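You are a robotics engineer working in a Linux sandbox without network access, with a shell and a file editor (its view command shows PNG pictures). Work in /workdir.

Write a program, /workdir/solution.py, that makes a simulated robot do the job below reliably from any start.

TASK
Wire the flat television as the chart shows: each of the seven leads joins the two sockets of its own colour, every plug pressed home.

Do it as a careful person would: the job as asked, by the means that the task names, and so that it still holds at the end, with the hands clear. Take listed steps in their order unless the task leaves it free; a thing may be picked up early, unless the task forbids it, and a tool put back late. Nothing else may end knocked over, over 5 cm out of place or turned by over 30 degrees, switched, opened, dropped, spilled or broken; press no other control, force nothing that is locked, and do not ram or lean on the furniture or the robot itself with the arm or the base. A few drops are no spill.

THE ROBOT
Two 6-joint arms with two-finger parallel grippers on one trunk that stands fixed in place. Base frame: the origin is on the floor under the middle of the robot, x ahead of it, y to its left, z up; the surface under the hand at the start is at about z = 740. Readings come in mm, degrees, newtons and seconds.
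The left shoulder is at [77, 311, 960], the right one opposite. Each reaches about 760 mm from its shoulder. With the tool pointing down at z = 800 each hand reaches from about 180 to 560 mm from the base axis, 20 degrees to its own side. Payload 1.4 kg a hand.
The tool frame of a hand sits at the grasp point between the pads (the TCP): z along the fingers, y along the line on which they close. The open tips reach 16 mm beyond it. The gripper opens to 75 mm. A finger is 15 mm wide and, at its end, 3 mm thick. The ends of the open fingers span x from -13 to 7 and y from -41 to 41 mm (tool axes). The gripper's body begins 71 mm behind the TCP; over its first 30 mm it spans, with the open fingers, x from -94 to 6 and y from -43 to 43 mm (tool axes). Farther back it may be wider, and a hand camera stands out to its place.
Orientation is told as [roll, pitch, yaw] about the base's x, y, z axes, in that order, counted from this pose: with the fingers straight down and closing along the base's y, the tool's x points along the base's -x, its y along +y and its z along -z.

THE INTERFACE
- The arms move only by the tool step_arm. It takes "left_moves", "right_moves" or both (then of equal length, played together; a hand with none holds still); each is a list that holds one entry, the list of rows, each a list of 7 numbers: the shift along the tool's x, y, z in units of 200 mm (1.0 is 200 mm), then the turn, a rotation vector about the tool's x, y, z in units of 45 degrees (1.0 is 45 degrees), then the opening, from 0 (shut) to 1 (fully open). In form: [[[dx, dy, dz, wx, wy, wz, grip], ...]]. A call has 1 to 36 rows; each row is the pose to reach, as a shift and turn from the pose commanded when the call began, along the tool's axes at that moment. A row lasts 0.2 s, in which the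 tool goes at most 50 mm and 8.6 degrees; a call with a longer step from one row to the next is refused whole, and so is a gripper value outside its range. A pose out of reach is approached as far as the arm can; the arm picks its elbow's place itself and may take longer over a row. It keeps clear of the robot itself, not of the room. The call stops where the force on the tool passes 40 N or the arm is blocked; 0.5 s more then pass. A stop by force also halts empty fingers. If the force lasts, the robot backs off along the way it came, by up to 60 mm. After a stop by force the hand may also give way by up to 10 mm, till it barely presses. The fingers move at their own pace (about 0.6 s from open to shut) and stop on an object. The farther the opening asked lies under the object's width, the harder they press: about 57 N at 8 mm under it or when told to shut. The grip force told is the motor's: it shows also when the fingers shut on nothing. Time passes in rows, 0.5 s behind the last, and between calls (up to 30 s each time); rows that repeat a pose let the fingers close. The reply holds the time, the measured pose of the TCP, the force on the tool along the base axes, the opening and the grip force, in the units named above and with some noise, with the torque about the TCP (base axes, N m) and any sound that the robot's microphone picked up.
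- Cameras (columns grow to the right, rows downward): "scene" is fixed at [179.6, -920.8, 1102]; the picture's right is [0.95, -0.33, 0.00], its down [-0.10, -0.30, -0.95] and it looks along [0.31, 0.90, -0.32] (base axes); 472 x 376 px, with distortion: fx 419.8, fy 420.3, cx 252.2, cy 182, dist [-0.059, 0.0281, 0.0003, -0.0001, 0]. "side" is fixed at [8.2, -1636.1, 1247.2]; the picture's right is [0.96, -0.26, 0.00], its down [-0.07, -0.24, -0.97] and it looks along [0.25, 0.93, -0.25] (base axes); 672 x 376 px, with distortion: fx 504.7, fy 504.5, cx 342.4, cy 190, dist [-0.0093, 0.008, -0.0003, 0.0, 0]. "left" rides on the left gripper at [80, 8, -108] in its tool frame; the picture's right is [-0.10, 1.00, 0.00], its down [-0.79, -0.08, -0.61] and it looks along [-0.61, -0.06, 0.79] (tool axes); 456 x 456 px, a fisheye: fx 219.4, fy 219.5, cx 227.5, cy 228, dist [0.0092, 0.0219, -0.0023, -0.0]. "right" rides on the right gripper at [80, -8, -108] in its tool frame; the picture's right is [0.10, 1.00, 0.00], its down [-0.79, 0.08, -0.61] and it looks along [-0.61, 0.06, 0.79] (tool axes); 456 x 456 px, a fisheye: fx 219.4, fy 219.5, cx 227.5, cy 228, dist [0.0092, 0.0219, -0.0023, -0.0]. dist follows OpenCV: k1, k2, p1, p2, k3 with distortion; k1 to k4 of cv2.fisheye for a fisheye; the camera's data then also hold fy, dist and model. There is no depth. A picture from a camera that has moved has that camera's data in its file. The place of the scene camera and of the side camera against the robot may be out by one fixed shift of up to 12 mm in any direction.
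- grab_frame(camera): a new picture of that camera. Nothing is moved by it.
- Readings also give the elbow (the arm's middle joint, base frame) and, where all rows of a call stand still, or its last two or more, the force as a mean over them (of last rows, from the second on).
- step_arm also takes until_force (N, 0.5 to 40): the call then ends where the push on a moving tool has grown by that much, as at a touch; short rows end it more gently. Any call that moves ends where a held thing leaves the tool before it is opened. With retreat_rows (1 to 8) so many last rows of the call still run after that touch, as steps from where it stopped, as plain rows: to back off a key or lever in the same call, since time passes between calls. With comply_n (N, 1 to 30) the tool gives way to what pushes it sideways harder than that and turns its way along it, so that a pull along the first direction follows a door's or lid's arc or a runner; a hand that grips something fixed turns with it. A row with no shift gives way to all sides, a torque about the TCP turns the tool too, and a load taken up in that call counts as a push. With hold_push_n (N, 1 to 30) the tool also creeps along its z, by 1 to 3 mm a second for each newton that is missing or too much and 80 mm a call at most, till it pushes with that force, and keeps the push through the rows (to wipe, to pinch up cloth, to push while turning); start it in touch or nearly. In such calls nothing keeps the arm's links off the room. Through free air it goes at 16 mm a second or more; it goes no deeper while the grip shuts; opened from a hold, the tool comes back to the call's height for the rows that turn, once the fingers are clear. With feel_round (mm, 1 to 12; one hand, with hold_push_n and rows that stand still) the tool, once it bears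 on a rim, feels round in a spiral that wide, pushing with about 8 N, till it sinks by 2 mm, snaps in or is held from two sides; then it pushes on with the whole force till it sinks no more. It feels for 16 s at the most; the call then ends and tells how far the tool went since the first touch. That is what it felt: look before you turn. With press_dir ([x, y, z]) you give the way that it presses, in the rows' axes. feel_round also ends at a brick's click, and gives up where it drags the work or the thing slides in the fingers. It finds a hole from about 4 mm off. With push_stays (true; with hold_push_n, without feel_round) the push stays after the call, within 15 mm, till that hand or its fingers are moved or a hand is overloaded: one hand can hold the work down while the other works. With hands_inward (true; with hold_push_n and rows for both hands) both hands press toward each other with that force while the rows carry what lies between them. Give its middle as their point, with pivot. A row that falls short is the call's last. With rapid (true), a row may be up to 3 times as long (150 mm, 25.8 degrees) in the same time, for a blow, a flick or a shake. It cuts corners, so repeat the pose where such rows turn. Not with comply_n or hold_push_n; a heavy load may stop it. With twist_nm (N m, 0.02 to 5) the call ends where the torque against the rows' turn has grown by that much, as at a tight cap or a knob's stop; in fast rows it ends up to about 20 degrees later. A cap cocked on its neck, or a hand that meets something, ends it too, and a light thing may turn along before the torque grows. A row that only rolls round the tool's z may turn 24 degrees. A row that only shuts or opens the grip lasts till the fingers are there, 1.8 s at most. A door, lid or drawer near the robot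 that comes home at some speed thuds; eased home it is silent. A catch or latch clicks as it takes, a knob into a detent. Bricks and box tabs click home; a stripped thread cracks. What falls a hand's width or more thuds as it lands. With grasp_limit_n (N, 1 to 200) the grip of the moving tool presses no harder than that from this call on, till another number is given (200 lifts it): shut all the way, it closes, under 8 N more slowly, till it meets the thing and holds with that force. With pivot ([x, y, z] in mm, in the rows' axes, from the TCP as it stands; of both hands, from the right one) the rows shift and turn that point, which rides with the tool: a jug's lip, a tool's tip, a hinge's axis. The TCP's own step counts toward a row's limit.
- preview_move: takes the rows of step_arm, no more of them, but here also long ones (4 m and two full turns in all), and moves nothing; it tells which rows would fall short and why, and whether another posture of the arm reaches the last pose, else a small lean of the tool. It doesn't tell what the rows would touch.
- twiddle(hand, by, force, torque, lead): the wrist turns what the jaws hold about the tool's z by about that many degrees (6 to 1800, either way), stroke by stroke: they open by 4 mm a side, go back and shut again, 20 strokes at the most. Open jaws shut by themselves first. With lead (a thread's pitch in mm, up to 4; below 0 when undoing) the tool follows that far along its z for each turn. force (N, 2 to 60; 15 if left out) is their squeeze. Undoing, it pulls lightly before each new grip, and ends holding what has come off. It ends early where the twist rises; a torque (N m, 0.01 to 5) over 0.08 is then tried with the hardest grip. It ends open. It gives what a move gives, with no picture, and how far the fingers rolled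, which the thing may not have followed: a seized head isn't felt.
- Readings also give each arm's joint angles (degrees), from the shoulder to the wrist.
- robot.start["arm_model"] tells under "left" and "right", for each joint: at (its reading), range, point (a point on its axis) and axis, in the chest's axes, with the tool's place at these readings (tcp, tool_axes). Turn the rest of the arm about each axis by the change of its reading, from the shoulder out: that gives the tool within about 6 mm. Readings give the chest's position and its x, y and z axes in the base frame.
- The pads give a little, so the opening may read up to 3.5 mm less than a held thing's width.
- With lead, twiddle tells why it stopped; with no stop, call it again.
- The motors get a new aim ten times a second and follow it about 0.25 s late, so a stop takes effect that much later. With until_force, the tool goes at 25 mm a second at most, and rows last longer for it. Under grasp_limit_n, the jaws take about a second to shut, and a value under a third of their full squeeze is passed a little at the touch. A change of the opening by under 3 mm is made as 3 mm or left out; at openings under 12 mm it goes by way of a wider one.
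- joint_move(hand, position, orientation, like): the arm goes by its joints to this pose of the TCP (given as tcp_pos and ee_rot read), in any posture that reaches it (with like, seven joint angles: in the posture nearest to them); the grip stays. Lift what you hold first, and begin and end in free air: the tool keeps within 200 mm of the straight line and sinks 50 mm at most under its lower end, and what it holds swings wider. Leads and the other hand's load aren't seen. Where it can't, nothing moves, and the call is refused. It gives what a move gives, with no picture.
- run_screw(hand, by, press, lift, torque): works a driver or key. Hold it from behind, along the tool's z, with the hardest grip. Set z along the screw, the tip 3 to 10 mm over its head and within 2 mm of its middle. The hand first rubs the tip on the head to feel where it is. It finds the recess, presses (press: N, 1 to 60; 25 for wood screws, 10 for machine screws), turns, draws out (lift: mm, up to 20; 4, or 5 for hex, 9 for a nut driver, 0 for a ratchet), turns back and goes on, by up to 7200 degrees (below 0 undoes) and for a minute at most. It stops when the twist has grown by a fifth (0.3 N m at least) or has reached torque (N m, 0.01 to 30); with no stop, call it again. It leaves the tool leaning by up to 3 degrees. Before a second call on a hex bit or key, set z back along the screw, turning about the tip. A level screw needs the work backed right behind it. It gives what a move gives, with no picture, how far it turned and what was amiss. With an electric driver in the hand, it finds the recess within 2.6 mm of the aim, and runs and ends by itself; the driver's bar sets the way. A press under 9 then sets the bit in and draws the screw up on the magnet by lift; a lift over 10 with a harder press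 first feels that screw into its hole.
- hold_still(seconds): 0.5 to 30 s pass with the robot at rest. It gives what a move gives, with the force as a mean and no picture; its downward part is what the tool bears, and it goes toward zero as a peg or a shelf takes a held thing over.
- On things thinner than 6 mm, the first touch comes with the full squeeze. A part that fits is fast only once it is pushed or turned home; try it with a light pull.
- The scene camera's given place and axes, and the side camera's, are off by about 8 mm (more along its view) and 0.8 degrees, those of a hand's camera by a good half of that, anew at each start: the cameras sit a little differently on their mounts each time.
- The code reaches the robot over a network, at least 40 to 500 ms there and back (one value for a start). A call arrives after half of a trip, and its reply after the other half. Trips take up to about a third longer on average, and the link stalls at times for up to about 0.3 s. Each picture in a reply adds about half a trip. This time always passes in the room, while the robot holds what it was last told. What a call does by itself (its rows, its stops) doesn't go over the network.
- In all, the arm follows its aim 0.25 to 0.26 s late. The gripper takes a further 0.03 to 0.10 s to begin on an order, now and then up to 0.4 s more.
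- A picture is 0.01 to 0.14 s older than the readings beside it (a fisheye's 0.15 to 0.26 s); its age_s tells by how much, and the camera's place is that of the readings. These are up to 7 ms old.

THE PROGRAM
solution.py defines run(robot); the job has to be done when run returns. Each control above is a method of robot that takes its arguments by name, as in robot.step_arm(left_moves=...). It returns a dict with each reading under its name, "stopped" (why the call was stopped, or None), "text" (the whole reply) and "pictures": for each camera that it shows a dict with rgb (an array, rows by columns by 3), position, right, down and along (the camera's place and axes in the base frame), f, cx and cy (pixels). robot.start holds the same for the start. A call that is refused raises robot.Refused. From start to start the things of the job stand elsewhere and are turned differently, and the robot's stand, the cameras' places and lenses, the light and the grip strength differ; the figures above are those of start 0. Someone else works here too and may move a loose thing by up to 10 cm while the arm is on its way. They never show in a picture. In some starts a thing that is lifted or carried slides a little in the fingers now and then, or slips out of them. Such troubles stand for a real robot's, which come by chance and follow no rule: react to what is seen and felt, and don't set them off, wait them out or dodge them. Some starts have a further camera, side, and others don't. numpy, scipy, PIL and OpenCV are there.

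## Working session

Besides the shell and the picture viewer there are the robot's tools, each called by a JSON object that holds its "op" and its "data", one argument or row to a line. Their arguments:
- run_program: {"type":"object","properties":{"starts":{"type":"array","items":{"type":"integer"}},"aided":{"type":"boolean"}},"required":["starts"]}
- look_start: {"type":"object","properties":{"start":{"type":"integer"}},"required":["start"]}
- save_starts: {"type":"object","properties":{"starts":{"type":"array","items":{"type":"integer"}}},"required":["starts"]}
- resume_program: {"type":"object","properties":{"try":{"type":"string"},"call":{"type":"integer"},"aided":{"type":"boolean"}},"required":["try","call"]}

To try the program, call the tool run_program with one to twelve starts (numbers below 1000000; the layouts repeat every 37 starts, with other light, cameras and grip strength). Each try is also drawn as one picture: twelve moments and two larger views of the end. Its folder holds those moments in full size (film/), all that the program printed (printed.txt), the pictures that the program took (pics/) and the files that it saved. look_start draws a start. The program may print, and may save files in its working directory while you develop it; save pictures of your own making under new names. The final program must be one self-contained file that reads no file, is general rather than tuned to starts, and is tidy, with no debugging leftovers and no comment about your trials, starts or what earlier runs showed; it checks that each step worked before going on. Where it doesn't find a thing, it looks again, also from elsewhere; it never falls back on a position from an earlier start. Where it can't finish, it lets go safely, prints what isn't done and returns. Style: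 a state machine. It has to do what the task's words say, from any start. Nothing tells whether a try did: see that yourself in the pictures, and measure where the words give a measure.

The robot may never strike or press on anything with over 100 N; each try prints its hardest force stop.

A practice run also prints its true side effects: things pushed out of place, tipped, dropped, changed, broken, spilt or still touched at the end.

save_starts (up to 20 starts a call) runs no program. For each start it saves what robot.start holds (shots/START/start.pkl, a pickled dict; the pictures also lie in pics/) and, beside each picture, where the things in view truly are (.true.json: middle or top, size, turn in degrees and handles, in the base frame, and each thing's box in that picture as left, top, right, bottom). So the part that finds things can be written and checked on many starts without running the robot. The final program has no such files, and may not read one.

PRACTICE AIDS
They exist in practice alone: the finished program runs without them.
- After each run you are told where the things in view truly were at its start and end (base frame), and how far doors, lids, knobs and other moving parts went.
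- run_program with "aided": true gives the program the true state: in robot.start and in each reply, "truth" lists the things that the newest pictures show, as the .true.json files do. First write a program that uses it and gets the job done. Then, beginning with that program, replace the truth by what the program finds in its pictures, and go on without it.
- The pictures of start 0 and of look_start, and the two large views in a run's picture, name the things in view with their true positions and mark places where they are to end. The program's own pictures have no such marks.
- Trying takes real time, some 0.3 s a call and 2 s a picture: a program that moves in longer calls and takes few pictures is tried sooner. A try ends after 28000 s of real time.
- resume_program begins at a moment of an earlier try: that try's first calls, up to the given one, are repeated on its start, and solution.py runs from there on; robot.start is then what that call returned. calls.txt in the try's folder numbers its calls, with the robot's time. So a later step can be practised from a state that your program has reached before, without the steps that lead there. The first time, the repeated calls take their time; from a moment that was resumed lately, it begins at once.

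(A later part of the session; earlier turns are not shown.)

```bash
cd /workdir && cat src/c_plan.py src/d_move.py
```

```text
# ---------------------------------------------------------------- planning

# Balls (x, y, z, radius) that stand for a hand; a finger's y counts from its pad.
FINGER_BALLS = np.array([(3, 2, 12, 4), (-4, 2, 11, 4), (2, 3, 0, 5), (-14, 3, -1, 5), (0, 6, -17, 7), (-28, 6, -18, 7),
                         (-4, 10, -38, 11), (-46, 9, -40, 10), (-7, 14, -60, 15), (-45, 14, -60, 15), (-78, 12, -62, 14)])
BODY_BALLS = np.array([*((x, y, -86, 19) for x in (-77, -44, -11) for y in (-26, 26)), (-44, 0, -122, 34),
                       (10, 0, -128, 9), (35, 0, -128, 9), (60, 0, -128, 9), (90, 0, -125, 21)])
RADII = np.r_[FINGER_BALLS[:, 3].repeat(2), BODY_BALLS[:, 3], 40, 38, 45, 42, 42, 45, 50, 45]
TIPS, FINGERS = 8, 2 * len(FINGER_BALLS)
CAMERA, GRIPPER_BODY = np.array([80.0, 0, -108]), ((-94, -43, -140), (6, 43, -71))
STAND = (-200, -435, 0), (168, 435, 846)


def lack(value, wanted):
    """0 where a value is as large as wanted, 1 where it is zero, and more below that."""
    return np.square(np.maximum(wanted - value, 0) / wanted)


def optimise(cost, centre, spread, count=400):
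    """The cheapest vector that random search finds round a centre, and its cost; cost takes a stack of them."""
    elite = np.array([centre])
    for width, size in ((1.2, 2 * count), *((width, count // 2) for width in (0.5, 0.3, 0.17, 0.09, 0.04))):
        noise = RANDOM.normal(size=(size, len(centre))) * RANDOM.uniform(0.2, 1.3, (size, 1))
        x = np.vstack([elite, elite[RANDOM.integers(len(elite), size=size)] + noise * width * spread])
        costs = cost(x)
        elite = x[np.argsort(costs)[:max(2, int(20 * width))]]
    return elite[0], float(costs.min())


def best_of(rate, starts, spread, count):
    """What rate tells of the cheapest vector that is found from several starts; the first thing it tells is the cost."""
    x, _ = min((optimise(lambda x: rate(x)[0], start, spread, count) for start in starts), key=lambda found: found[1])
    return [part[0] for part in rate(x[None])]


class Posture:
    """An arm at a stack of joint angles, as balls."""

    def __init__(self, hand, q, gap, margin=None):
        joints, self.tool = joint_frames(hand, q)
        self.hand, self.q = hand, q
        self.margin = np.minimum(q - JOINT_LOW, JOINT_HIGH - q).min(-1) if margin is None else margin
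        fingers = (FINGER_BALLS[:, None, :3] + [0, gap / 2, 0]) * [[1, 1, 1], [1, -1, 1]]
        (shoulder, _), (elbow, _), (knuckle, _), (wrist, axis) = joints[1:5]
        links = [wrist, wrist + 74 * SIDE[hand] * axis, *(knuckle + t * (elbow - knuckle) for t in np.linspace(0, 1, 5)),
                 (shoulder + elbow) / 2]
        self.balls = np.concatenate([put(self.tool, np.vstack([*fingers, BODY_BALLS[:, :3]])), np.stack(links, -2)], -2)

    @classmethod
    def at(cls, hand, pose, gap):
        q, margin = inverse(hand, pose)
        return cls(hand, q, gap, margin)

    def distance(self, points, radii, skip=0):
        """The least distance to other balls, leaving out the first of its own."""
        own = self.balls[..., skip:, :]
        squares = (np.square(own).sum(-1)[..., None] + np.square(points).sum(-1)[..., None, :]
                   - 2 * own @ np.swapaxes(points, -1, -2))
        return (np.sqrt(np.maximum(squares, 0)) - RADII[skip:, None] - radii).min((-1, -2))

    def crowding(self, other, room=35):
        """The cost of being near the other arm."""
        return 3 * lack(self.distance(other.balls, RADII), room)

    def jostling(self, other):
        """The same, for hands whose fingers are to meet."""
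        return 3 * lack(np.minimum(self.distance(other.balls, RADII, FINGERS), other.distance(self.balls, RADII, FINGERS)), 25)


def cable_length(colour):
    return LEAD_LENGTH[colour] - 7 - 2 * PLUG_BACK


def cable_curve(start, out, end, back, count=9):
    """Points on a slack cable that leaves its two ends in these directions; a shorter one bends it sooner."""
    start, out, end, back = np.broadcast_arrays(start, out, end, back)
    handle = 25 + 0.3 * norm(end - start)[..., None]
    t = np.linspace(0, 1, count)[:, None]
    weights = np.hstack([(1 - t) ** 3, 3 * t * (1 - t) ** 2, 3 * t ** 2 * (1 - t), t ** 3])
    return weights @ np.stack([start, start + handle * out, end + handle * back, end], -2)


def box_distance(points, low, high):
    outside = np.maximum(np.subtract(low, points), points - high)
    return norm(np.maximum(outside, 0)) + np.minimum(outside.max(-1), 0)


class Room:
    """What stands about: the table, the robot's stand, the television with its seated plugs, and the chart."""

    def __init__(self):
        self.tv, self.seated = tv_guess(420, 50, 0), set()

    def socket(self, colour, index):
        return self.tv @ shift(*SOCKETS[colour][index], 0)

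    def local(self, points):
        return (points - place(self.tv)) @ self.tv[:3, :3]

    def off_tv(self, points):
        """How far points lie beside the television, seen from above."""
        return box_distance(self.local(points)[..., :2], (-118, -206), (138, 206))

    def on_table(self, points):
        """Whether points lie beside the television and the chart."""
        x, y, _ = np.moveaxis(self.local(points), -1, 0)
        return (self.off_tv(points) > 4) & ((x < 165) | (np.abs(y) > 300)) & (points[..., 0] < 800)

    def ground(self, points):
        """Points set down on the table or the television, as a cable drapes over the two."""
        return flat_ground(points) + (SOCKET_TOP - 13 - TABLE_Z) * ramp(self.off_tv(points), 45, 5)[..., None] * Z

    def clearance(self, points, table=True):
        local = self.local(points)
        chart = np.maximum(0.94 * (185 + 0.35 * local[..., 2] - local[..., 0]), np.abs(local[..., 1]) - 290)
        return np.minimum.reduce([points[..., 2] - TABLE_Z * table, box_distance(local, (-118, -206, -99), (138, 206, -3)), chart,
                                  box_distance(points, *STAND), norm(points[..., :2] - [-20, 0]) - 60])

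    def before_chart(self, eye, points):
        """How surely points show against the chart (0 to 1)."""
        x, y, _ = np.moveaxis(self.local(points), -1, 0)
        ahead, aside, _ = np.moveaxis(self.local(points) - self.local(eye), -1, 0)
        return ramp(np.abs(y + (230 - x) * aside / np.maximum(ahead, 1)), 380, 280)

    def plugs(self, sockets):
        return put(self.tv, [(*SOCKETS[colour][index], z) for colour, index in sockets for z in (10, 24)])

    def arches(self, sockets):
        """Points on the cables that run between these sockets."""
        ends = [put(self.tv, [(*xy, 20) for xy in SOCKETS[colour]]) for colour, index in sockets if index and (colour, 0) in sockets]
        return np.vstack([0 * Z, *(cable_curve(a, 1.4 * Z, b, 1.4 * Z)[1:-1] for a, b in ends)])

    def headroom(self, points):
        """The clearance from the wired cables as well."""
        return np.minimum(self.clearance(points), norm(points[..., None, :] - self.arches(self.seated)).min(-1))

    def tangle(self, posture, sockets, skip=0, room=28):
        """The cost of being near the plugs in these sockets and near the cables between them."""
        if not sockets:
            return 0
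        return (3 * lack(posture.distance(self.plugs(sockets), 10, skip), 12)
                + 1.2 * np.minimum(lack(posture.distance(self.arches(sockets), 3), room), 3))

    def strain(self, posture, room=30, skip=0):
        """The cost of a posture: near a joint's limit, near straight, or nearer than room to anything.

        Fingers that are at work on something are skipped, and their hand may come closer to the cables.
        """
        clearance = (self.clearance(posture.balls) - RADII)[..., skip:].min(-1)
        base = posture.distance(np.array([[60, -300 * SIDE[posture.hand], z] for z in (890, 960)]), 60)
        return (3 * lack(posture.margin, 9) + 0.5 * lack(posture.q[..., 2] - JOINT_LOW[2], 35) + 3 * lack(clearance, room)
                + 3 * lack(base, 30) + self.tangle(posture, self.seated, skip, 28 if skip else 48))


# ---------------------------------------------------------------- how plugs are held and seated

STEEP_TILT, FLAT_TILT, EASY_TILT, TONGUE_TILT = 40, 52, 64, -90
LEAN, SIDE_LEAN, HOVER = 14.0, 12.0, 100.0
BEND, PICK_GAP, PASS_GAP, TAKE_GAP = 25.0, 26.0, 36.0, 44.0
JOINT_STIFFNESS = np.array([80.0, 80, 80, 10, 10, 10])


class Hold:
    """How a hand holds a plug: the plug's pose in the tool's frame, and the tilt of its axis against the fingers.

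    A plug is seated with a hold on its body.  The other hand can take it from there by its tongue, and hand it back.
    """

    def __init__(self, plug, spoilt=False):
        self.plug, self.spoilt = plug, spoilt
        self.tilt = np.degrees(np.arctan2(plug[0, 2], plug[2, 2]))
        self.wide = abs(roll_between(turn(Y, self.tilt), plug)) < 45
        self.front = put(inv(plug), [FINGER[3]])[0, 2]
        self.part = "body" if 0 < self.tilt < 105 and self.front < 11 else None
        if self.tilt < 0 and self.front > 6.5:
            self.part = "tongue"

    @classmethod
    @cache
    def usual(cls, wide, tilt):
        slant = abs(tilt - TONGUE_TILT)
        steepness = ramp(abs(tilt), 90, FLAT_TILT)
        middle = (17 + slant / 10, 0, 7.5) if slant < 12 else (2 + 1.5 * steepness, 0, 10.5 + 2 * steepness)
        return cls(shift(middle) @ turn(Y, tilt) @ turn(Z, 0 if wide else 90))

    def squared(self, wide):
        """This hold once the pads have shut flat on the plug."""
        return Hold(shift(place(self.plug) * [1, 0, 1]) @ turn(Y, self.tilt) @ turn(Z, 0 if wide else 90))

    def suits(self, wanted, slack=0):
        """Whether this hold does for the one that is wanted."""
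        if self.spoilt or self.part != wanted.part or norm(place(inv(wanted.plug) @ self.plug)[:2]) > 7 + slack:
            return False
        if self.part == "tongue":
            return self.front < 15
        return self.wide == wanted.wide and -3 - slack < self.front < 8.5 + slack and 0.7 < self.tilt / wanted.tilt < 1.2 + slack / 20

    def fills(self, gap):
        """Whether the fingers' gap is what it should be with this hold."""
        low = (10 if self.wide else 4.2) if self.part == "tongue" else (13.6 if self.wide else 10.5)
        return low < gap < (16.8 if self.wide else 13.6)

    def outlet(self, tool):
        """Where the cable leaves the plug, and in which direction."""
        plug = tool @ self.plug
        return place(plug) - PLUG_BACK * plug[..., :3, 2], -plug[..., :3, 2]

    def draping(self, tool):
        """The cost of an attitude in which the cable has to bend far, or would come to rest on the hand."""
        up, angle = tool[..., 2, :3], np.radians(abs(self.tilt) - 10)
        clear = up @ [np.sign(self.tilt) * np.cos(angle), 0, -np.sin(angle)] + np.clip((abs(self.tilt) - FLAT_TILT) / 55, 0, 0.7)
        return lack(clear, 0.7) + 0.15 * np.square(up[..., 1]) + 0.25 * lack(1 - self.outlet(tool)[1][..., 2], 1)

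    def far(self, tool, colour):
        """The far plug's pose when it hangs free."""
        start, way = self.outlet(tool)
        angle = np.arccos(np.clip(-way[..., 2:], -1, 1))
        drop = cable_length(colour) + PLUG_BACK - 2 * BEND * (1 - np.cos(angle / 2))
        at = start + unit(way * [1, 1, 0]) * 2 * BEND * np.sin(angle / 2) - drop * Z
        rot = turn(unit(np.cross(way, -Z)), np.degrees(angle[..., 0])) @ tool @ self.plug @ turn(X, 180)
        return frame(rot[..., :3, :3], at)


@cache
def route(holds, wanted, anchored, hanging_effort, depth=5):
    """How the hands get from their holds to the wanted ones: the effort, and the first take on the way, if any.

    A take is (hand, hold, hanging): it takes the plug that hangs from the other hand, or the one in its fingers.
    """
    if all(not goal or hold and hold.suits(goal) for hold, goal in zip(holds, wanted)):
        return 0, None
    routes = [(np.inf, None)]
    for hand, own, offered, goal in zip(HANDS, holds, holds[::-1], wanted) if depth else ():
        takes, easy = [], Hold.usual(False, EASY_TILT)
        body = goal if goal and goal.part == "body" else easy
        if offered and offered.part:
            takes += [(0.2, body if offered.part == "tongue" else Hold.usual(True, TONGUE_TILT), None)]
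        if offered and not anchored:
            takes += [(0.35, easy, offered)] + [(hanging_effort, body, offered)] * bool(body.tilt > STEEP_TILT + 1)
        for effort, hold, kept in takes:
            rest = route((hold, kept)[::SIDE[hand]], wanted, anchored, hanging_effort, depth - 1)[0]
            routes.append((effort + 0.1 * bool(own) + rest, (hand, hold, bool(kept))))
    return min(routes, key=lambda way: way[0])


def pressing(hand, q, point, force):
    """How far the joints' aims have to lead for a force at a point."""
    return np.degrees(force @ jacobian(hand, q, point)[:3] / JOINT_STIFFNESS)


class Berth:
    """One way for a hand to seat a plug: the socket, the hand's heading on the television, and its tilt."""

    def __init__(self, hand, colour, index, yaw, tilt):
        self.hand, self.colour, self.index, self.yaw = hand, colour, index, yaw
        self.key, self.hold = (colour, index), Hold.usual(yaw == 0, tilt)
        self.steep = tilt < FLAT_TILT
        self.name = hand, self.key, yaw, self.steep

    def mouth(self, tv):
        """The middle of the socket's mouth, with x along the hand's heading."""
        return tv @ shift(*SOCKETS[self.colour][self.index], 0) @ turn(Z, self.yaw)

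    def plug(self, tv, tip, lean=0.0, side=0.0, spin=0.0):
        """The plug's pose with its tip here, leaning away from the hand and to the left, and spun about its axis."""
        return (self.mouth(tv) @ shift(tip) @ turn(Y, lean) @ turn(X, -side) @ DOWN
                @ turn(Z, spin + (0 if self.hold.wide else 90)) @ shift(0, 0, -PLUG_TIP))

    def seated(self, tv):
        return self.plug(tv, (SEAT_HEIGHT - PLUG_TIP) * Z)

    def postures(self, tv, side=0.0):
        """The arm with the plug home, at the socket's mouth, and above it."""
        plugs = [self.seated(tv), self.plug(tv, 3 * Z, LEAN, side), self.plug(tv, HOVER * Z, LEAN, side)]
        return Posture.at(self.hand, np.array(plugs) @ inv(self.hold.plug), 22)

    def aims(self, tv, forces, *leans):
        """The postures to which the arm is told to go for these forces, given along the mouth's axes."""
        q, mouth = inverse(self.hand, self.plug(tv, -3 * Z, *leans) @ inv(self.hold.plug))[0], self.mouth(tv)
        return Posture(self.hand, q + pressing(self.hand, q, place(mouth), np.array(forces) @ mouth[:3, :3].T), 22)

    def refusal(self, tv, forces, *leans):
        """The cost of aims for these forces that lie beyond a joint's limit or in the robot's stand."""
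        aims = self.aims(tv, forces, *leans)
        return lack(aims.margin, 4) + 2 * lack((box_distance(aims.balls, *STAND) - RADII).min(-1), 26)

    def thrust(self, tv):
        """The cost, and the force for each newton of pressing down; near the stand it has to slant away from that."""
        slants = np.linspace(0, 0.5, 11)
        forces = (slants[:, None] * X - Z) @ self.mouth(tv)[:3, :3]
        costs = self.refusal(tv, np.array([18, 28])[:, None, None] * forces).max(0) + np.square(slants)
        return costs.min(), forces[costs.argmin()]

    def cornering(self, side):
        """The forces that slide the tongue's low corner across the slot, and then along it into its corner."""
        return ((8, 3 * side, -8), (3, 8 * side, -10)) if self.hold.wide else ((3, 7 * side, -8), (9, 2 * side, -10))

    def sides(self, room):
        """The ways in which the plug can lean aside as it enters, from the best on."""
        costs = {side: room.strain(self.postures(room.tv, side), 10, FINGERS)[1] - 1e-4 * side * self.yaw
                 + self.refusal(room.tv, self.cornering(np.sign(side)), LEAN, side).max() for side in (SIDE_LEAN, -SIDE_LEAN)}
        return [side for side in sorted(costs, key=costs.get) if costs[side] < min(costs.values()) + 0.6]

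    def cost(self, room):
        return (room.strain(self.postures(room.tv), 3, FINGERS).max() + self.thrust(room.tv)[0]
                + 0.25 * self.hold.wide + 0.5 * self.steep)


def wirings(room, colour):
    """The ways to wire a lead from the cheapest on, each (cost, first berth, second berth).

    It is easier with a plug in each hand; where only one hand reaches the sockets, the other feeds it the lead.
    """
    berths = [Berth(hand, colour, index, yaw, tilt)
              for hand, index, yaw, tilt in product(HANDS, (0, 1), (-90, 0, 90), (FLAT_TILT, STEEP_TILT))]
    costs, ways = {berth: berth.cost(room) for berth in berths}, []
    for second in (berth for berth in berths if berth.key not in room.seated):
        other = colour, 1 - second.index
        ahead = unit(place(inv(second.mouth(room.tv)) @ room.socket(*other)))[0]
        cost = costs[second] + room.tangle(second.postures(room.tv), {other}).max() + 0.4 * max(0.2 - ahead, 0)
        for first in (berth for berth in berths if berth.key == other):
            if first.hand == second.hand or not (first.steep or second.steep):
                feeding = (0.3 + 0.5 * first.steep) * (first.hand == second.hand and other not in room.seated)
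                ways.append((cost + feeding + costs[first], first, second))
    return sorted(ways, key=lambda way: way[0])


def plan_order(room):
    """The leads' order, so that the hands stay clear of what is wired."""
    options = {}
    for colour in SOCKETS:
        options[colour] = []
        for cost, first, second in wirings(room, colour)[:20]:
            postures = [berth.postures(room.tv) for berth in (first, second)]
            clash = {other: sum(room.tangle(posture, {(other, 0), (other, 1)}).max() for posture in postures)
                     for other in SOCKETS if other != colour}
            options[colour].append((cost, clash))
    plans = {frozenset(): (0.0, [])}
    for _ in SOCKETS:
        longer = {}
        for done, (total, steps) in plans.items():
            for colour in (colour for colour in SOCKETS if colour not in done):
                for cost, clash in options[colour]:
                    cost += total + sum(clash[other] for other in done)
                    if cost < longer.get(done | {colour}, (np.inf,))[0]:
                        longer[done | {colour}] = cost, steps + [colour]
        plans = longer
    return plans[frozenset(SOCKETS)][1]


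# ---------------------------------------------------------------- moving

FRICTION = np.array([0.4, 1.1, 0.8, 0.8, 0.8, 0.6])
PLAY = np.array([0.6, 0.8, 0.8, 1.5, 1.3, 2.0])
SAG = np.array([0, -0.5, -0.3, 0.2, 0, 0])
FULL_OPEN = 75.0
PARK = {hand: shift(300, 430 * SIDE[hand], 1020) @ DOWN for hand in HANDS}


class Setback(Exception):
    """A step did not work out; the state machine looks again and decides anew."""


def read_pose(reading, hand):
    rot = Rotation.from_euler("xyz", reading[hand + "_ee_rot"], degrees=True).as_matrix()
    return frame(rot, reading[hand + "_tcp_pos"]) @ DOWN


def picture_pose(picture):
    u, _, v = np.linalg.svd(np.array([picture["right"], picture["down"], picture["along"]], float).T)
    return frame(u @ v, picture["position"])


def table_colour(view):
    """The colour that a neutral grey as bright as the table has in this picture."""
    pixels = view.rgb[view.free[..., 0] > 0]
    red, blue = (pixels[:, i] / (pixels[:, 1] + 1) for i in (0, 2))
    pixels = pixels[(red > 0.8) & (red < 1.15) & (blue > 0.78) & (blue < 1.12)]
    return np.median(pixels[pixels[:, 1] >= np.percentile(pixels[:, 1], 60)], 0) / TABLE_TINT


class Arms:
    """Both arms, commanded in joint angles, and their cameras."""

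    def __init__(self, robot):
        self.robot, self.reading, self.heard = robot, robot.start, Counter()
        self.offset = {hand: np.zeros(6) for hand in HANDS}
        self.aim = {hand: self.joints(hand) for hand in HANDS}
        self.opening = {hand: FULL_OPEN for hand in HANDS}
        self.sag = {hand: SAG.copy() for hand in HANDS}
        self.mount = {hand: inv(read_pose(robot.start, hand)) @ picture_pose(robot.start["pictures"][hand])
                      for hand in HANDS}
        self.balance = {hand: np.ones(3) for hand in HANDS}

    def joints(self, hand):
        return inverse(hand, read_pose(self.reading, hand))[0] + self.offset[hand]

    def tool(self, hand):
        return forward(hand, self.joints(hand))

    def gap(self, hand):
        return self.reading[hand + "_finger_gap"]

    def correct(self, offsets):
        """From now on, count each arm's joint angles with these offsets to its readings."""
        for hand in HANDS:
            self.aim[hand] = self.aim[hand] + offsets[hand] - self.offset[hand]
        self.offset = offsets

    def call(self, control, **arguments):
        """Use one of the robot's controls, and note the sounds that its reply tells of."""
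        reply = getattr(self.robot, control)(**arguments)
        lines = [line for line in reply["text"].split("\n") if "heard" in line]
        self.heard.update(sound for line in lines for sound in ("snap", "pop") if sound in line)
        return reply

    def look(self, hand):
        self.picture = self.call("grab_frame", camera=hand)["pictures"][hand]
        return View(self.picture, self.tool(hand), self.mount[hand], self.gap(hand), self.balance[hand])

    def calibrate(self, hand):
        """Find a camera's colour cast and its place on the hand; it has to look at the table."""
        self.balance[hand] = np.ones(3)
        self.balance[hand] = table_colour(self.look(hand))
        view = View(self.picture, self.tool(hand), self.mount[hand], self.gap(hand), self.balance[hand])
        mount, found = calibrate_mount(view, self.mount[hand])
        if found > 0.6:
            self.mount[hand] = mount
        return found > 0.6

    def jump(self, hand, pose):
        """Go to a pose, as the readings count it, by an absolute command, which later steps count from."""
        angles = Rotation.from_matrix((pose @ DOWN)[:3, :3]).as_euler("xyz", degrees=True)
        self.reading = self.call("joint_move", hand=hand, position=place(pose).tolist(), orientation=angles.tolist(),
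                                 like=list(self.reading[hand + "_joint angles"]))
        self.aim[hand] = inverse(hand, pose)[0] + self.offset[hand]

    def pin(self, hand, q):
        """Aim an arm anew at joint angles close to its own, since a move that was cut short leaves the aims unknown."""
        self.aim[hand] = self.joints(hand)
        with suppress(self.robot.Refused):
            self.jump(hand, forward(hand, np.clip(q - self.offset[hand], JOINT_LOW + 2, JOINT_HIGH - 2)))

    def play(self, rows, firm=False):
        """Send rows of joint aims, equally many for each hand named; a firm move may be cut short."""
        for first in range(0, len(next(iter(rows.values()))), 36):
            moves, last = {}, {}
            for hand, aims in rows.items():
                aims = np.clip(aims[first:first + 36] - self.offset[hand], JOINT_LOW + 1, JOINT_HIGH - 1)
                steps = inv(forward(hand, self.aim[hand] - self.offset[hand])) @ forward(hand, aims)
                moves[hand + "_moves"] = [[[*map(float, untwist(step) / ([200] * 3 + [45] * 3)),
                                            self.opening[hand] / FULL_OPEN] for step in steps]]
                last[hand] = aims[-1] + self.offset[hand]
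            self.reading = self.call("step_arm", **moves)
            self.aim.update(last)
            stopped = self.reading["stopped"] or "hand out of reach" in self.reading["text"] and "out of reach"
            if stopped:
                for hand in HANDS:
                    self.pin(hand, self.joints(hand) if hand in rows else self.aim[hand])
                if firm and "left the tool" not in stopped and "other arm" not in stopped:
                    return
                raise Setback(f"a move was stopped ({stopped})")

    def sweep(self, stations, step=36.0, hold=1, firm=False):
        """Pass through joint angles, in step for the hands named, in rows that the robot accepts."""
        rows = {hand: [self.aim[hand]] for hand in stations}
        for goals in zip(*stations.values()):
            goals, count = {hand: goal + self.sag[hand] for hand, goal in zip(stations, goals)}, 1
            for hand, goal in goals.items():
                poses = forward(hand, np.linspace(rows[hand][-1], goal, 5))
                hops = np.array([untwist(hop) for hop in inv(poses[:-1]) @ poses[1:]])
                count = max(count, np.ceil(4 * max(norm(hops[:, :3]).max() / step, norm(hops[:, 3:]).max() / 7.6)))
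            for hand, goal in goals.items():
                rows[hand] += list(np.linspace(rows[hand][-1], goal, int(count) + 1)[1:])
        self.play({hand: aims[1:] + aims[-1:] * hold for hand, aims in rows.items()}, firm)

    def glide(self, hand, *poses, step=25.0):
        self.sweep({hand: list(inverse(hand, np.array(poses))[0])}, step, firm=True)

    def run_up(self, hand, pose, start):
        """The joint steps from a pose back to a start, each long enough to take up the joint's play."""
        away = inverse(hand, start)[0] - inverse(hand, pose)[0]
        return np.where(away < 0, -1, 1) * np.maximum(np.abs(away), PLAY)

    def close_in(self, hand, pose, away):
        """Reach a pose closely: back off, then creep up, so that friction acts the same way each time."""
        goal, drag = inverse(hand, pose)[0], -np.sign(away) * FRICTION
        creep = [goal + drag + away * share for share in (0.85, 0.6, 0.38, 0.2, 0.08, 0)]
        self.sweep({hand: [goal + away - drag] * 2 + creep}, 20, hold=2)
        self.sag[hand] = np.clip(self.sag[hand] + 0.6 * (goal - self.joints(hand)), SAG - 2.5 * PLAY, SAG + 2.5 * PLAY)

    def push(self, hand, *stages):
        """Lead the soft joints beyond poses, so that the hand presses; a stage is (pose, point, force, rows)."""
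        aims = [self.aim[hand] - self.sag[hand]]
        for pose, point, force, rows in stages:
            q = inverse(hand, pose)[0]
            aims += list(np.linspace(aims[-1], q + pressing(hand, q, point, force), rows + 1)[1:])
        self.sweep({hand: aims[1:]}, hold=2, firm=True)

    def grip(self, hand, opening):
        self.opening[hand] = opening
        self.play({hand: [self.aim[hand]] * 6})
```

```bash
cd /workdir && cat src/e_cell.py
```

```text
# ---------------------------------------------------------------- both arms and the lead between them

class Cell:
    """The arms in the room, what they hold of the lead at hand, and the moves that have to respect both."""

    def __init__(self, robot):
        self.arms, self.room = Arms(robot), Room()
        self.colour, self.holds = None, {}

    def posture(self, hand):
        return Posture(hand, self.arms.joints(hand), self.arms.opening[hand])

    def anchors(self):
        """The backs of this lead's seated plugs."""
        return [place(self.room.socket(*key)) + (SEAT_HEIGHT + PLUG_BACK) * Z
                for key in self.room.seated if key[0] == self.colour]

    def load_cost(self, postures):
        """The cost of pulling the held lead taut, of catching it with the free hand, or of dragging it over things."""
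        ends, cost = self.anchors() + [hold.outlet(postures[hand].tool)[0] for hand, hold in self.holds.items()], 0
        if self.holds and len(ends) > 1:
            cost = 3 * lack(cable_length(self.colour) - norm(ends[0] - ends[1]), 25)
        if len(self.holds) == 1:
            hand, = self.holds
            cable = self.free_cable(hand, postures[hand].tool)[..., 3::3, :]
            cost += 0.5 * lack(postures[OTHER[hand]].distance(cable, 12), 15)
            cost += (len(ends) == 1) * lack(self.room.headroom(cable[..., -1, :]) - PLUG_BACK - PLUG_TIP, 70)
        return cost

    def travel(self, goals, load=True):
        """Bring the hands to their goals by a way that keeps clear of everything; an arm without a goal stays."""
        start = np.concatenate([self.arms.joints(hand) for hand in HANDS])
        end = np.concatenate([inverse(hand, goals[hand])[0] if hand in goals else self.arms.joints(hand) for hand in HANDS])
        free = np.repeat([hand in goals for hand in HANDS], 6)

        def course(x, count):
            t = np.linspace(0, 1, count + 2)[1:-1, None]
            paced = t + np.tanh(x[:, None, 12:]).repeat(6, -1) * np.sin(np.pi * t) / np.pi
            return start + (end - start) * paced + free * x[:, None, :12] * np.sqrt(np.sin(np.pi * t))

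        def cost(x):
            q = course(x, 11)
            postures = {hand: Posture(hand, q[..., 6 * i:6 * i + 6], self.arms.opening[hand]) for i, hand in enumerate(HANDS)}
            total = sum(self.room.strain(postures[hand]) for hand in goals) + postures["left"].crowding(postures["right"])
            total += load * self.load_cost(postures)
            return total.mean(-1) + 0.15 * total.max(-1) + np.square(x[:, :12] / 100).sum(-1)

        x, spread = np.zeros(14), np.array([8, 8, 10, 12, 10, 12] * 2 + [0.7, 0.7])
        for enough, width, count in ((0.04, 1, 160), (0.45, 2, 400), (0.7, 2.5, 400)):
            if cost(x[None])[0] > enough:
                x, _ = optimise(cost, x, width * spread, count)
        count = int(np.clip(np.abs(end - start).max() / 8 + np.abs(x[:12]).max() / 3, 1, 9))
        q = np.vstack([course(x[None], count)[0], end])
        self.arms.sweep({hand: list(q[:, 6 * i:6 * i + 6]) for i, hand in enumerate(HANDS) if hand in goals})

    def viewpoint(self, hand, target, distance, yaw=0.0, pitch=0.0):
        """A pose, near the one asked for, from which the hand's camera has a free view of the target."""
        def poses(x):
            return shift(target) @ attitude(x[:, 0], x[:, 1]) @ shift(-CAMERA - x[:, 2:] * unit(Z - 0.12 * X))

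        def cost(x):
            posture = Posture.at(hand, poses(x), self.arms.opening[hand])
            return (self.room.strain(posture, 45) + (OTHER[hand] in self.holds) * posture.crowding(self.posture(OTHER[hand]), 60)
                    + 0.05 * np.square((x - wanted) / spread).sum(-1))

        wanted, spread = np.array([yaw, pitch, distance]), np.array([30, 15, 40.0])
        return poses(optimise(cost, wanted, spread, 100)[0][None])[0]

    def look_at(self, hand, target, distance, yaw=0.0, pitch=0.0):
        """Take a picture of the target; the other hand makes way unless it holds the lead."""
        idle = {other: PARK[other] for other in HANDS if other not in self.holds}
        self.travel({**idle, hand: self.viewpoint(hand, target, distance, yaw, pitch)})
        return self.arms.look(hand)

    def free_cable(self, hand, tool):
        """Points on the cable from a hand to the lead's other plug, which is seated or hangs."""
        hold, anchors = self.holds[hand], self.anchors()
        start, way = hold.outlet(tool)
        if anchors:
            return cable_curve(start, way, anchors[0], Z, 13)
        return cable_curve(start, 0.45 * way, place(hold.far(tool, self.colour)) + PLUG_BACK * Z, Z, 13)

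    def offering(self, holder, tool):
        """The cost of holding the lead out at a stack of poses, and points on its free cable."""
        room, hold, posture, cable = self.room, self.holds[holder], Posture.at(holder, tool, 8), self.free_cable(holder, tool)
        cost = room.strain(posture) + room.strain(Posture.at(holder, tool @ shift(0, 0, -45), 26))
        cost += 0.3 * lack(posture.distance(cable[:, 4:], 2), 15)
        if self.anchors():
            return cost + 2 * lack(cable_length(self.colour) - norm(np.diff(cable, axis=-2)).sum(-1) + 5, 22), cable
        return cost + lack(room.clearance(cable[:, -1]), 125) + lack(room.headroom(cable[:, -1]), 85) + hold.draping(tool), cable

    def meeting(self, holder, tool, plug, wanted, rolls):
        """For each roll about a plug's axis, and a stack of offers of that plug: the other hand's cost and pose for a grip."""
        offer, pose = Posture.at(holder, tool, 8), plug @ turn(Z, np.array(rolls, float)[:, None]) @ inv(wanted.plug)
        postures = [Posture.at(OTHER[holder], pose @ shift(0, 0, -back), TAKE_GAP) for back in (0, 55)]
        return sum(self.room.strain(posture) + posture.jostling(offer) for posture in postures), pose

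    def reaching(self, holder, tool, plug, wanted, rolls):
        """The same for a hanging plug, which gives way if the gripper's body meets its cable."""
        cost, pose = self.meeting(holder, tool, plug, wanted, rolls)
        if self.colour == "white":
            cost += 0.3 * self.room.before_chart(put(pose, [CAMERA])[..., 0, :], place(plug))
        start, way = self.holds[holder].outlet(tool)
        cable = cable_curve(start, 0.45 * way, place(plug) - PLUG_BACK * plug[..., :3, 2], -plug[..., :3, 2], 17)
        return cost + 1.5 * lack(box_distance(put(inv(pose), cable), *GRIPPER_BODY).min(-1), 22), pose

    def plan_offer(self, holder, wanted, seen=None):
        """The cost, and poses of the holder, of the plug that hangs from it, and of the other hand as it grips.

        The cable twists as the holder turns, which makes the plug's roll a matter of chance.
        """
        hold, side, now = self.holds[holder], SIDE[holder], self.arms.tool(holder)
        drift = np.eye(4) if seen is None else inv(hold.far(now, self.colour)) @ seen
        usual, spread = np.array([350, 40 * side, 1040, -75 * side, 45, 0]), np.array([60, 70, 35, 35, 20, 55.0])

        def rate(x):
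            tool = shift(x[:, :3]) @ attitude(*x[:, 3:].T)
            plug = hold.far(tool, self.colour) @ drift
            cost = self.offering(holder, tool)[0] + 0.004 * np.square((x - usual) / spread).sum(-1)
            grips, poses = self.reaching(holder, tool, plug, wanted, range(0, 360, 30))
            turned = norm((tool - now)[:, 2, :3])
            if seen is not None:
                cost += np.square((inverse(holder, tool)[0] - self.arms.joints(holder)) / 250).sum(-1) + 0.3 * np.square(turned)
            doubt = 1000 if seen is None else 10 + 35 * turned + 0.1 * norm(place(tool - now))
            chances = np.exp(-np.square(np.array([[0], [30], [60], [90], [60], [30]]) / doubt) / 2)
            risks = 1.2 * np.tanh(np.minimum(grips[:6], grips[6:]) / 1.2)
            cost += (chances * risks).sum(0) / chances.sum(0) + 0.05 * grips.min(0)
            return cost, tool, plug, poses[grips.argmin(0), np.arange(len(x))]

        if seen is not None:
            return best_of(rate, [np.r_[place(now), attitude_angles(now)]], spread, 200)
        starts = [usual + [0, 0, 40, yaw * side, -5, roll * side] for yaw, roll in ((0, 0), (50, 110), (110, -70))]
        return best_of(rate, starts, spread, 100)

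    def plan_grip(self, hand, wanted, plug):
        """The cost and pose of the best grip on a hanging plug; the pads square one that is a little askew."""
        askew, holder = np.linspace(-1, 1, 9) * (10 if wanted.wide else 16), OTHER[hand]
        costs, poses = self.reaching(holder, self.arms.tool(holder)[None], plug[None], wanted, np.r_[askew, askew + 180])
        costs = costs[:, 0] + 0.2 * np.square(np.tile(askew, 2) / askew[-1])
        best = np.argmin(costs + 0.05 * np.square(poses[:, 0] - self.arms.tool(hand))[:, :3, :3].sum((1, 2)))
        return costs[best], poses[best, 0]

    def plan_pass(self, holder, wanted):
        """The cost, and poses of the holder and of the other hand as that takes the plug out of its fingers.

        The cable must neither hide the plug from that hand nor be in its way.
        """
        hold, side, anchors = self.holds[holder], SIDE[holder], self.anchors()
        usual = np.r_[anchors[0] + 140 * Z if anchors else (350, 0, 1040), -75 * side, 60, 0]

        def rate(x):
            tool = shift(x[:, :3]) @ attitude(*x[:, 3:].T)
            cost, cable = self.offering(holder, tool)
            grips, poses = self.meeting(holder, tool, tool @ hold.plug, wanted, (0, 180))
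            eye = put(poses, [CAMERA - 20 * Z])
            sight = eye + np.linspace(0, 0.8, 5)[:, None] * (put(tool, [place(hold.plug)]) - eye)
            grips += 0.5 * lack(norm(cable[:, 2:, None] - sight[:, :, None]).min((2, 3)), 30)
            grips += 0.3 * np.tanh(lack(Posture.at(OTHER[holder], poses, TAKE_GAP).distance(cable[:, 3:], 2), 15))
            cost += grips.min(0) + np.square((inverse(holder, tool)[0] - self.arms.joints(holder)) / 400).sum(-1)
            return cost, tool, poses[grips.argmin(0), np.arange(len(x))]

        starts = [usual + [0, 0, 0, yaw * side, 0, roll] for yaw in (-25, 40) for roll in (-110, 0, 110)]
        return best_of(rate, starts, np.array([70, 70, 30, 30, 25, 45.0]), 160)

    def plan_pick(self, hand, view, plug, wide, effort):
        """The cost, pose and hold of the best grip on a lying plug; effort(hand, hold) tells what a hold leaves to do."""
        room, tilts = self.room, np.r_[54:127:11, -100:-49:10]
        holds = [Hold.usual(wide, tilt) for tilt in tilts]
        flat = shift(place(plug)) @ turn(Z, heading(plug[:3, 2])) @ turn(Y, 90) @ turn(Z, 180 * (tilts > 0) + 90 * (not wide))
        tool = flat @ inv(np.array([hold.plug for hold in holds]))
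        posture = Posture.at(hand, tool, PICK_GAP)
        fingers = put(tool, [(x, y, z) for x, _, z, _ in FINGER_BALLS[:6] for y in (-19, -15, -11, 11, 15, 19)])
        under = fingers * [1, 1, 0] + (plug[2, 3] - 2) * Z
        crowded = (clutter(view, self.colour, under) * ramp(fingers[..., 2] - plug[2, 3], 16, 4)).sum(-1)
        if room.off_tv(place(plug)) < 0:
            beside = posture.distance(put(room.tv, [(*xy, -5) for pair in SOCKETS.values() for xy in pair]), 11)
        else:
            beside = (room.clearance(posture.balls, False) - RADII).min(-1)
        cost = (room.strain(posture, 12, FINGERS) + room.strain(Posture.at(hand, shift(0, 0, 60) @ tool, PICK_GAP))
                + 3 * lack(beside, 6) + np.tanh(crowded / 6) + np.square((np.abs(tilts) - 85) / 90)
                + [effort(hand, hold) for hold in holds])
        best = np.argmin(cost)
        return cost[best], tool[best], holds[best]

    def plan_glance(self, hand, plug, grip):
        """A pose near a grip from which the hand's camera sees the plug from aside, and so its tilt in that grip."""
        roll, aside = (a.ravel() for a in np.meshgrid(np.arange(-70, 71, 10.0), np.arange(-70, 71, 35.0)))
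        poses = plug @ turn(Z, roll) @ inv(plug) @ grip @ shift(0, aside, -60)
        posture, holder, eye = Posture.at(hand, poses, TAKE_GAP), self.posture(OTHER[hand]), put(poses, [CAMERA])
        sight = eye + np.linspace(0, 0.8, 7)[:, None] * (place(plug) - eye)
        cost = (self.room.strain(posture) + posture.crowding(holder, 25) + lack(holder.distance(sight, 0), 20)
                + 4 * lack(np.abs(unit(place(plug) - eye[:, 0]) @ grip[:3, 1]), 0.85) + np.square(roll / 200) + np.square(aside / 400))
        return poses[np.argmin(cost)]

    def plan_lowering(self, hand, tool):
        """A pose in which a hand's end of the lead hangs almost straight down from the other hand at this pose."""
        hold, other, now = self.holds[hand], self.holds[OTHER[hand]], self.arms.joints(hand)
        keeper, (start, out) = Posture.at(OTHER[hand], tool, 2), other.outlet(tool)
        length, spread = cable_length(self.colour), np.array([40, 40, 10, 10, 120.0])

        def rate(x):
            line = shift(start) @ DOWN @ turn(x[:, :3] * [1, 1, 0])
            bend = np.arccos(np.clip(line[:, :3, 2] @ out, -1, 1))
            plug = (line @ shift(0, 0, length - 12 - 20 * (bend - np.sin(bend)))
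                    @ turn(x[:, 2:] * [1, 1, 0]) @ turn(Z, x[:, 4]) @ shift(0, 0, PLUG_BACK))
            pose = plug @ inv(hold.plug)
            postures = [Posture.at(hand, pose @ shift(0, 0, -back), 26) for back in (0, 45)]
            cost = 1.5 * sum(self.room.strain(posture) + keeper.crowding(posture) for posture in postures)
            cost += lack(self.room.headroom(place(plug)), 60) + 0.04 * np.square(x[:, :4] / spread[:4]).sum(-1)
            cost += lack(keeper.distance(put(line, np.outer((0.3, 0.5, 0.7), length * Z)), 2), 10)
            return cost + np.square((postures[0].q - now) / 500).sum(-1), pose

        return best_of(rate, np.outer(range(0, 360, 90), np.eye(5)[4]), spread, 120)[1]

    def plan_escort(self, berth, sides):
        """The pose in which the helper keeps its end of the lead slack while the other hand seats its plug."""
        helper, tv = OTHER[berth.hand], self.room.tv
        busy = [berth.postures(tv, lean).q for lean in sides] + [berth.aims(tv, np.outer((12, 30), berth.thrust(tv)[1])).q]
        busy += [berth.aims(tv, berth.cornering(np.sign(lean)), LEAN, lean).q for lean in sides]
        busy, hold = Posture(berth.hand, np.vstack(busy)[:, None], 22), self.holds[helper]
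        back = place(berth.seated(tv)) + PLUG_BACK * Z
        usual, spread = np.r_[back + [0, 80 * SIDE[helper], 110], -75 * SIDE[helper], 60, 0], np.array([55, 55, 30, 35, 22, 45.0])

        def cost(x):
            tool = shift(x[:, :3]) @ attitude(*x[:, 3:].T)
            posture, cable = Posture.at(helper, tool, self.arms.opening[helper]), cable_curve(*hold.outlet(tool), back, Z)
            spare = cable_length(self.colour) - norm(np.diff(cable, axis=-2)).sum(-1)
            return (self.room.strain(posture) + posture.crowding(busy, 50).max(0) + 2 * lack(spare + 5, 20)
                    + lack(self.room.headroom(place(tool @ hold.plug)), 60) + 0.02 * np.square((x - usual) / spread).sum(-1))

        x, _ = optimise(cost, usual, spread)
        return shift(x[:3]) @ attitude(*x[3:])
```

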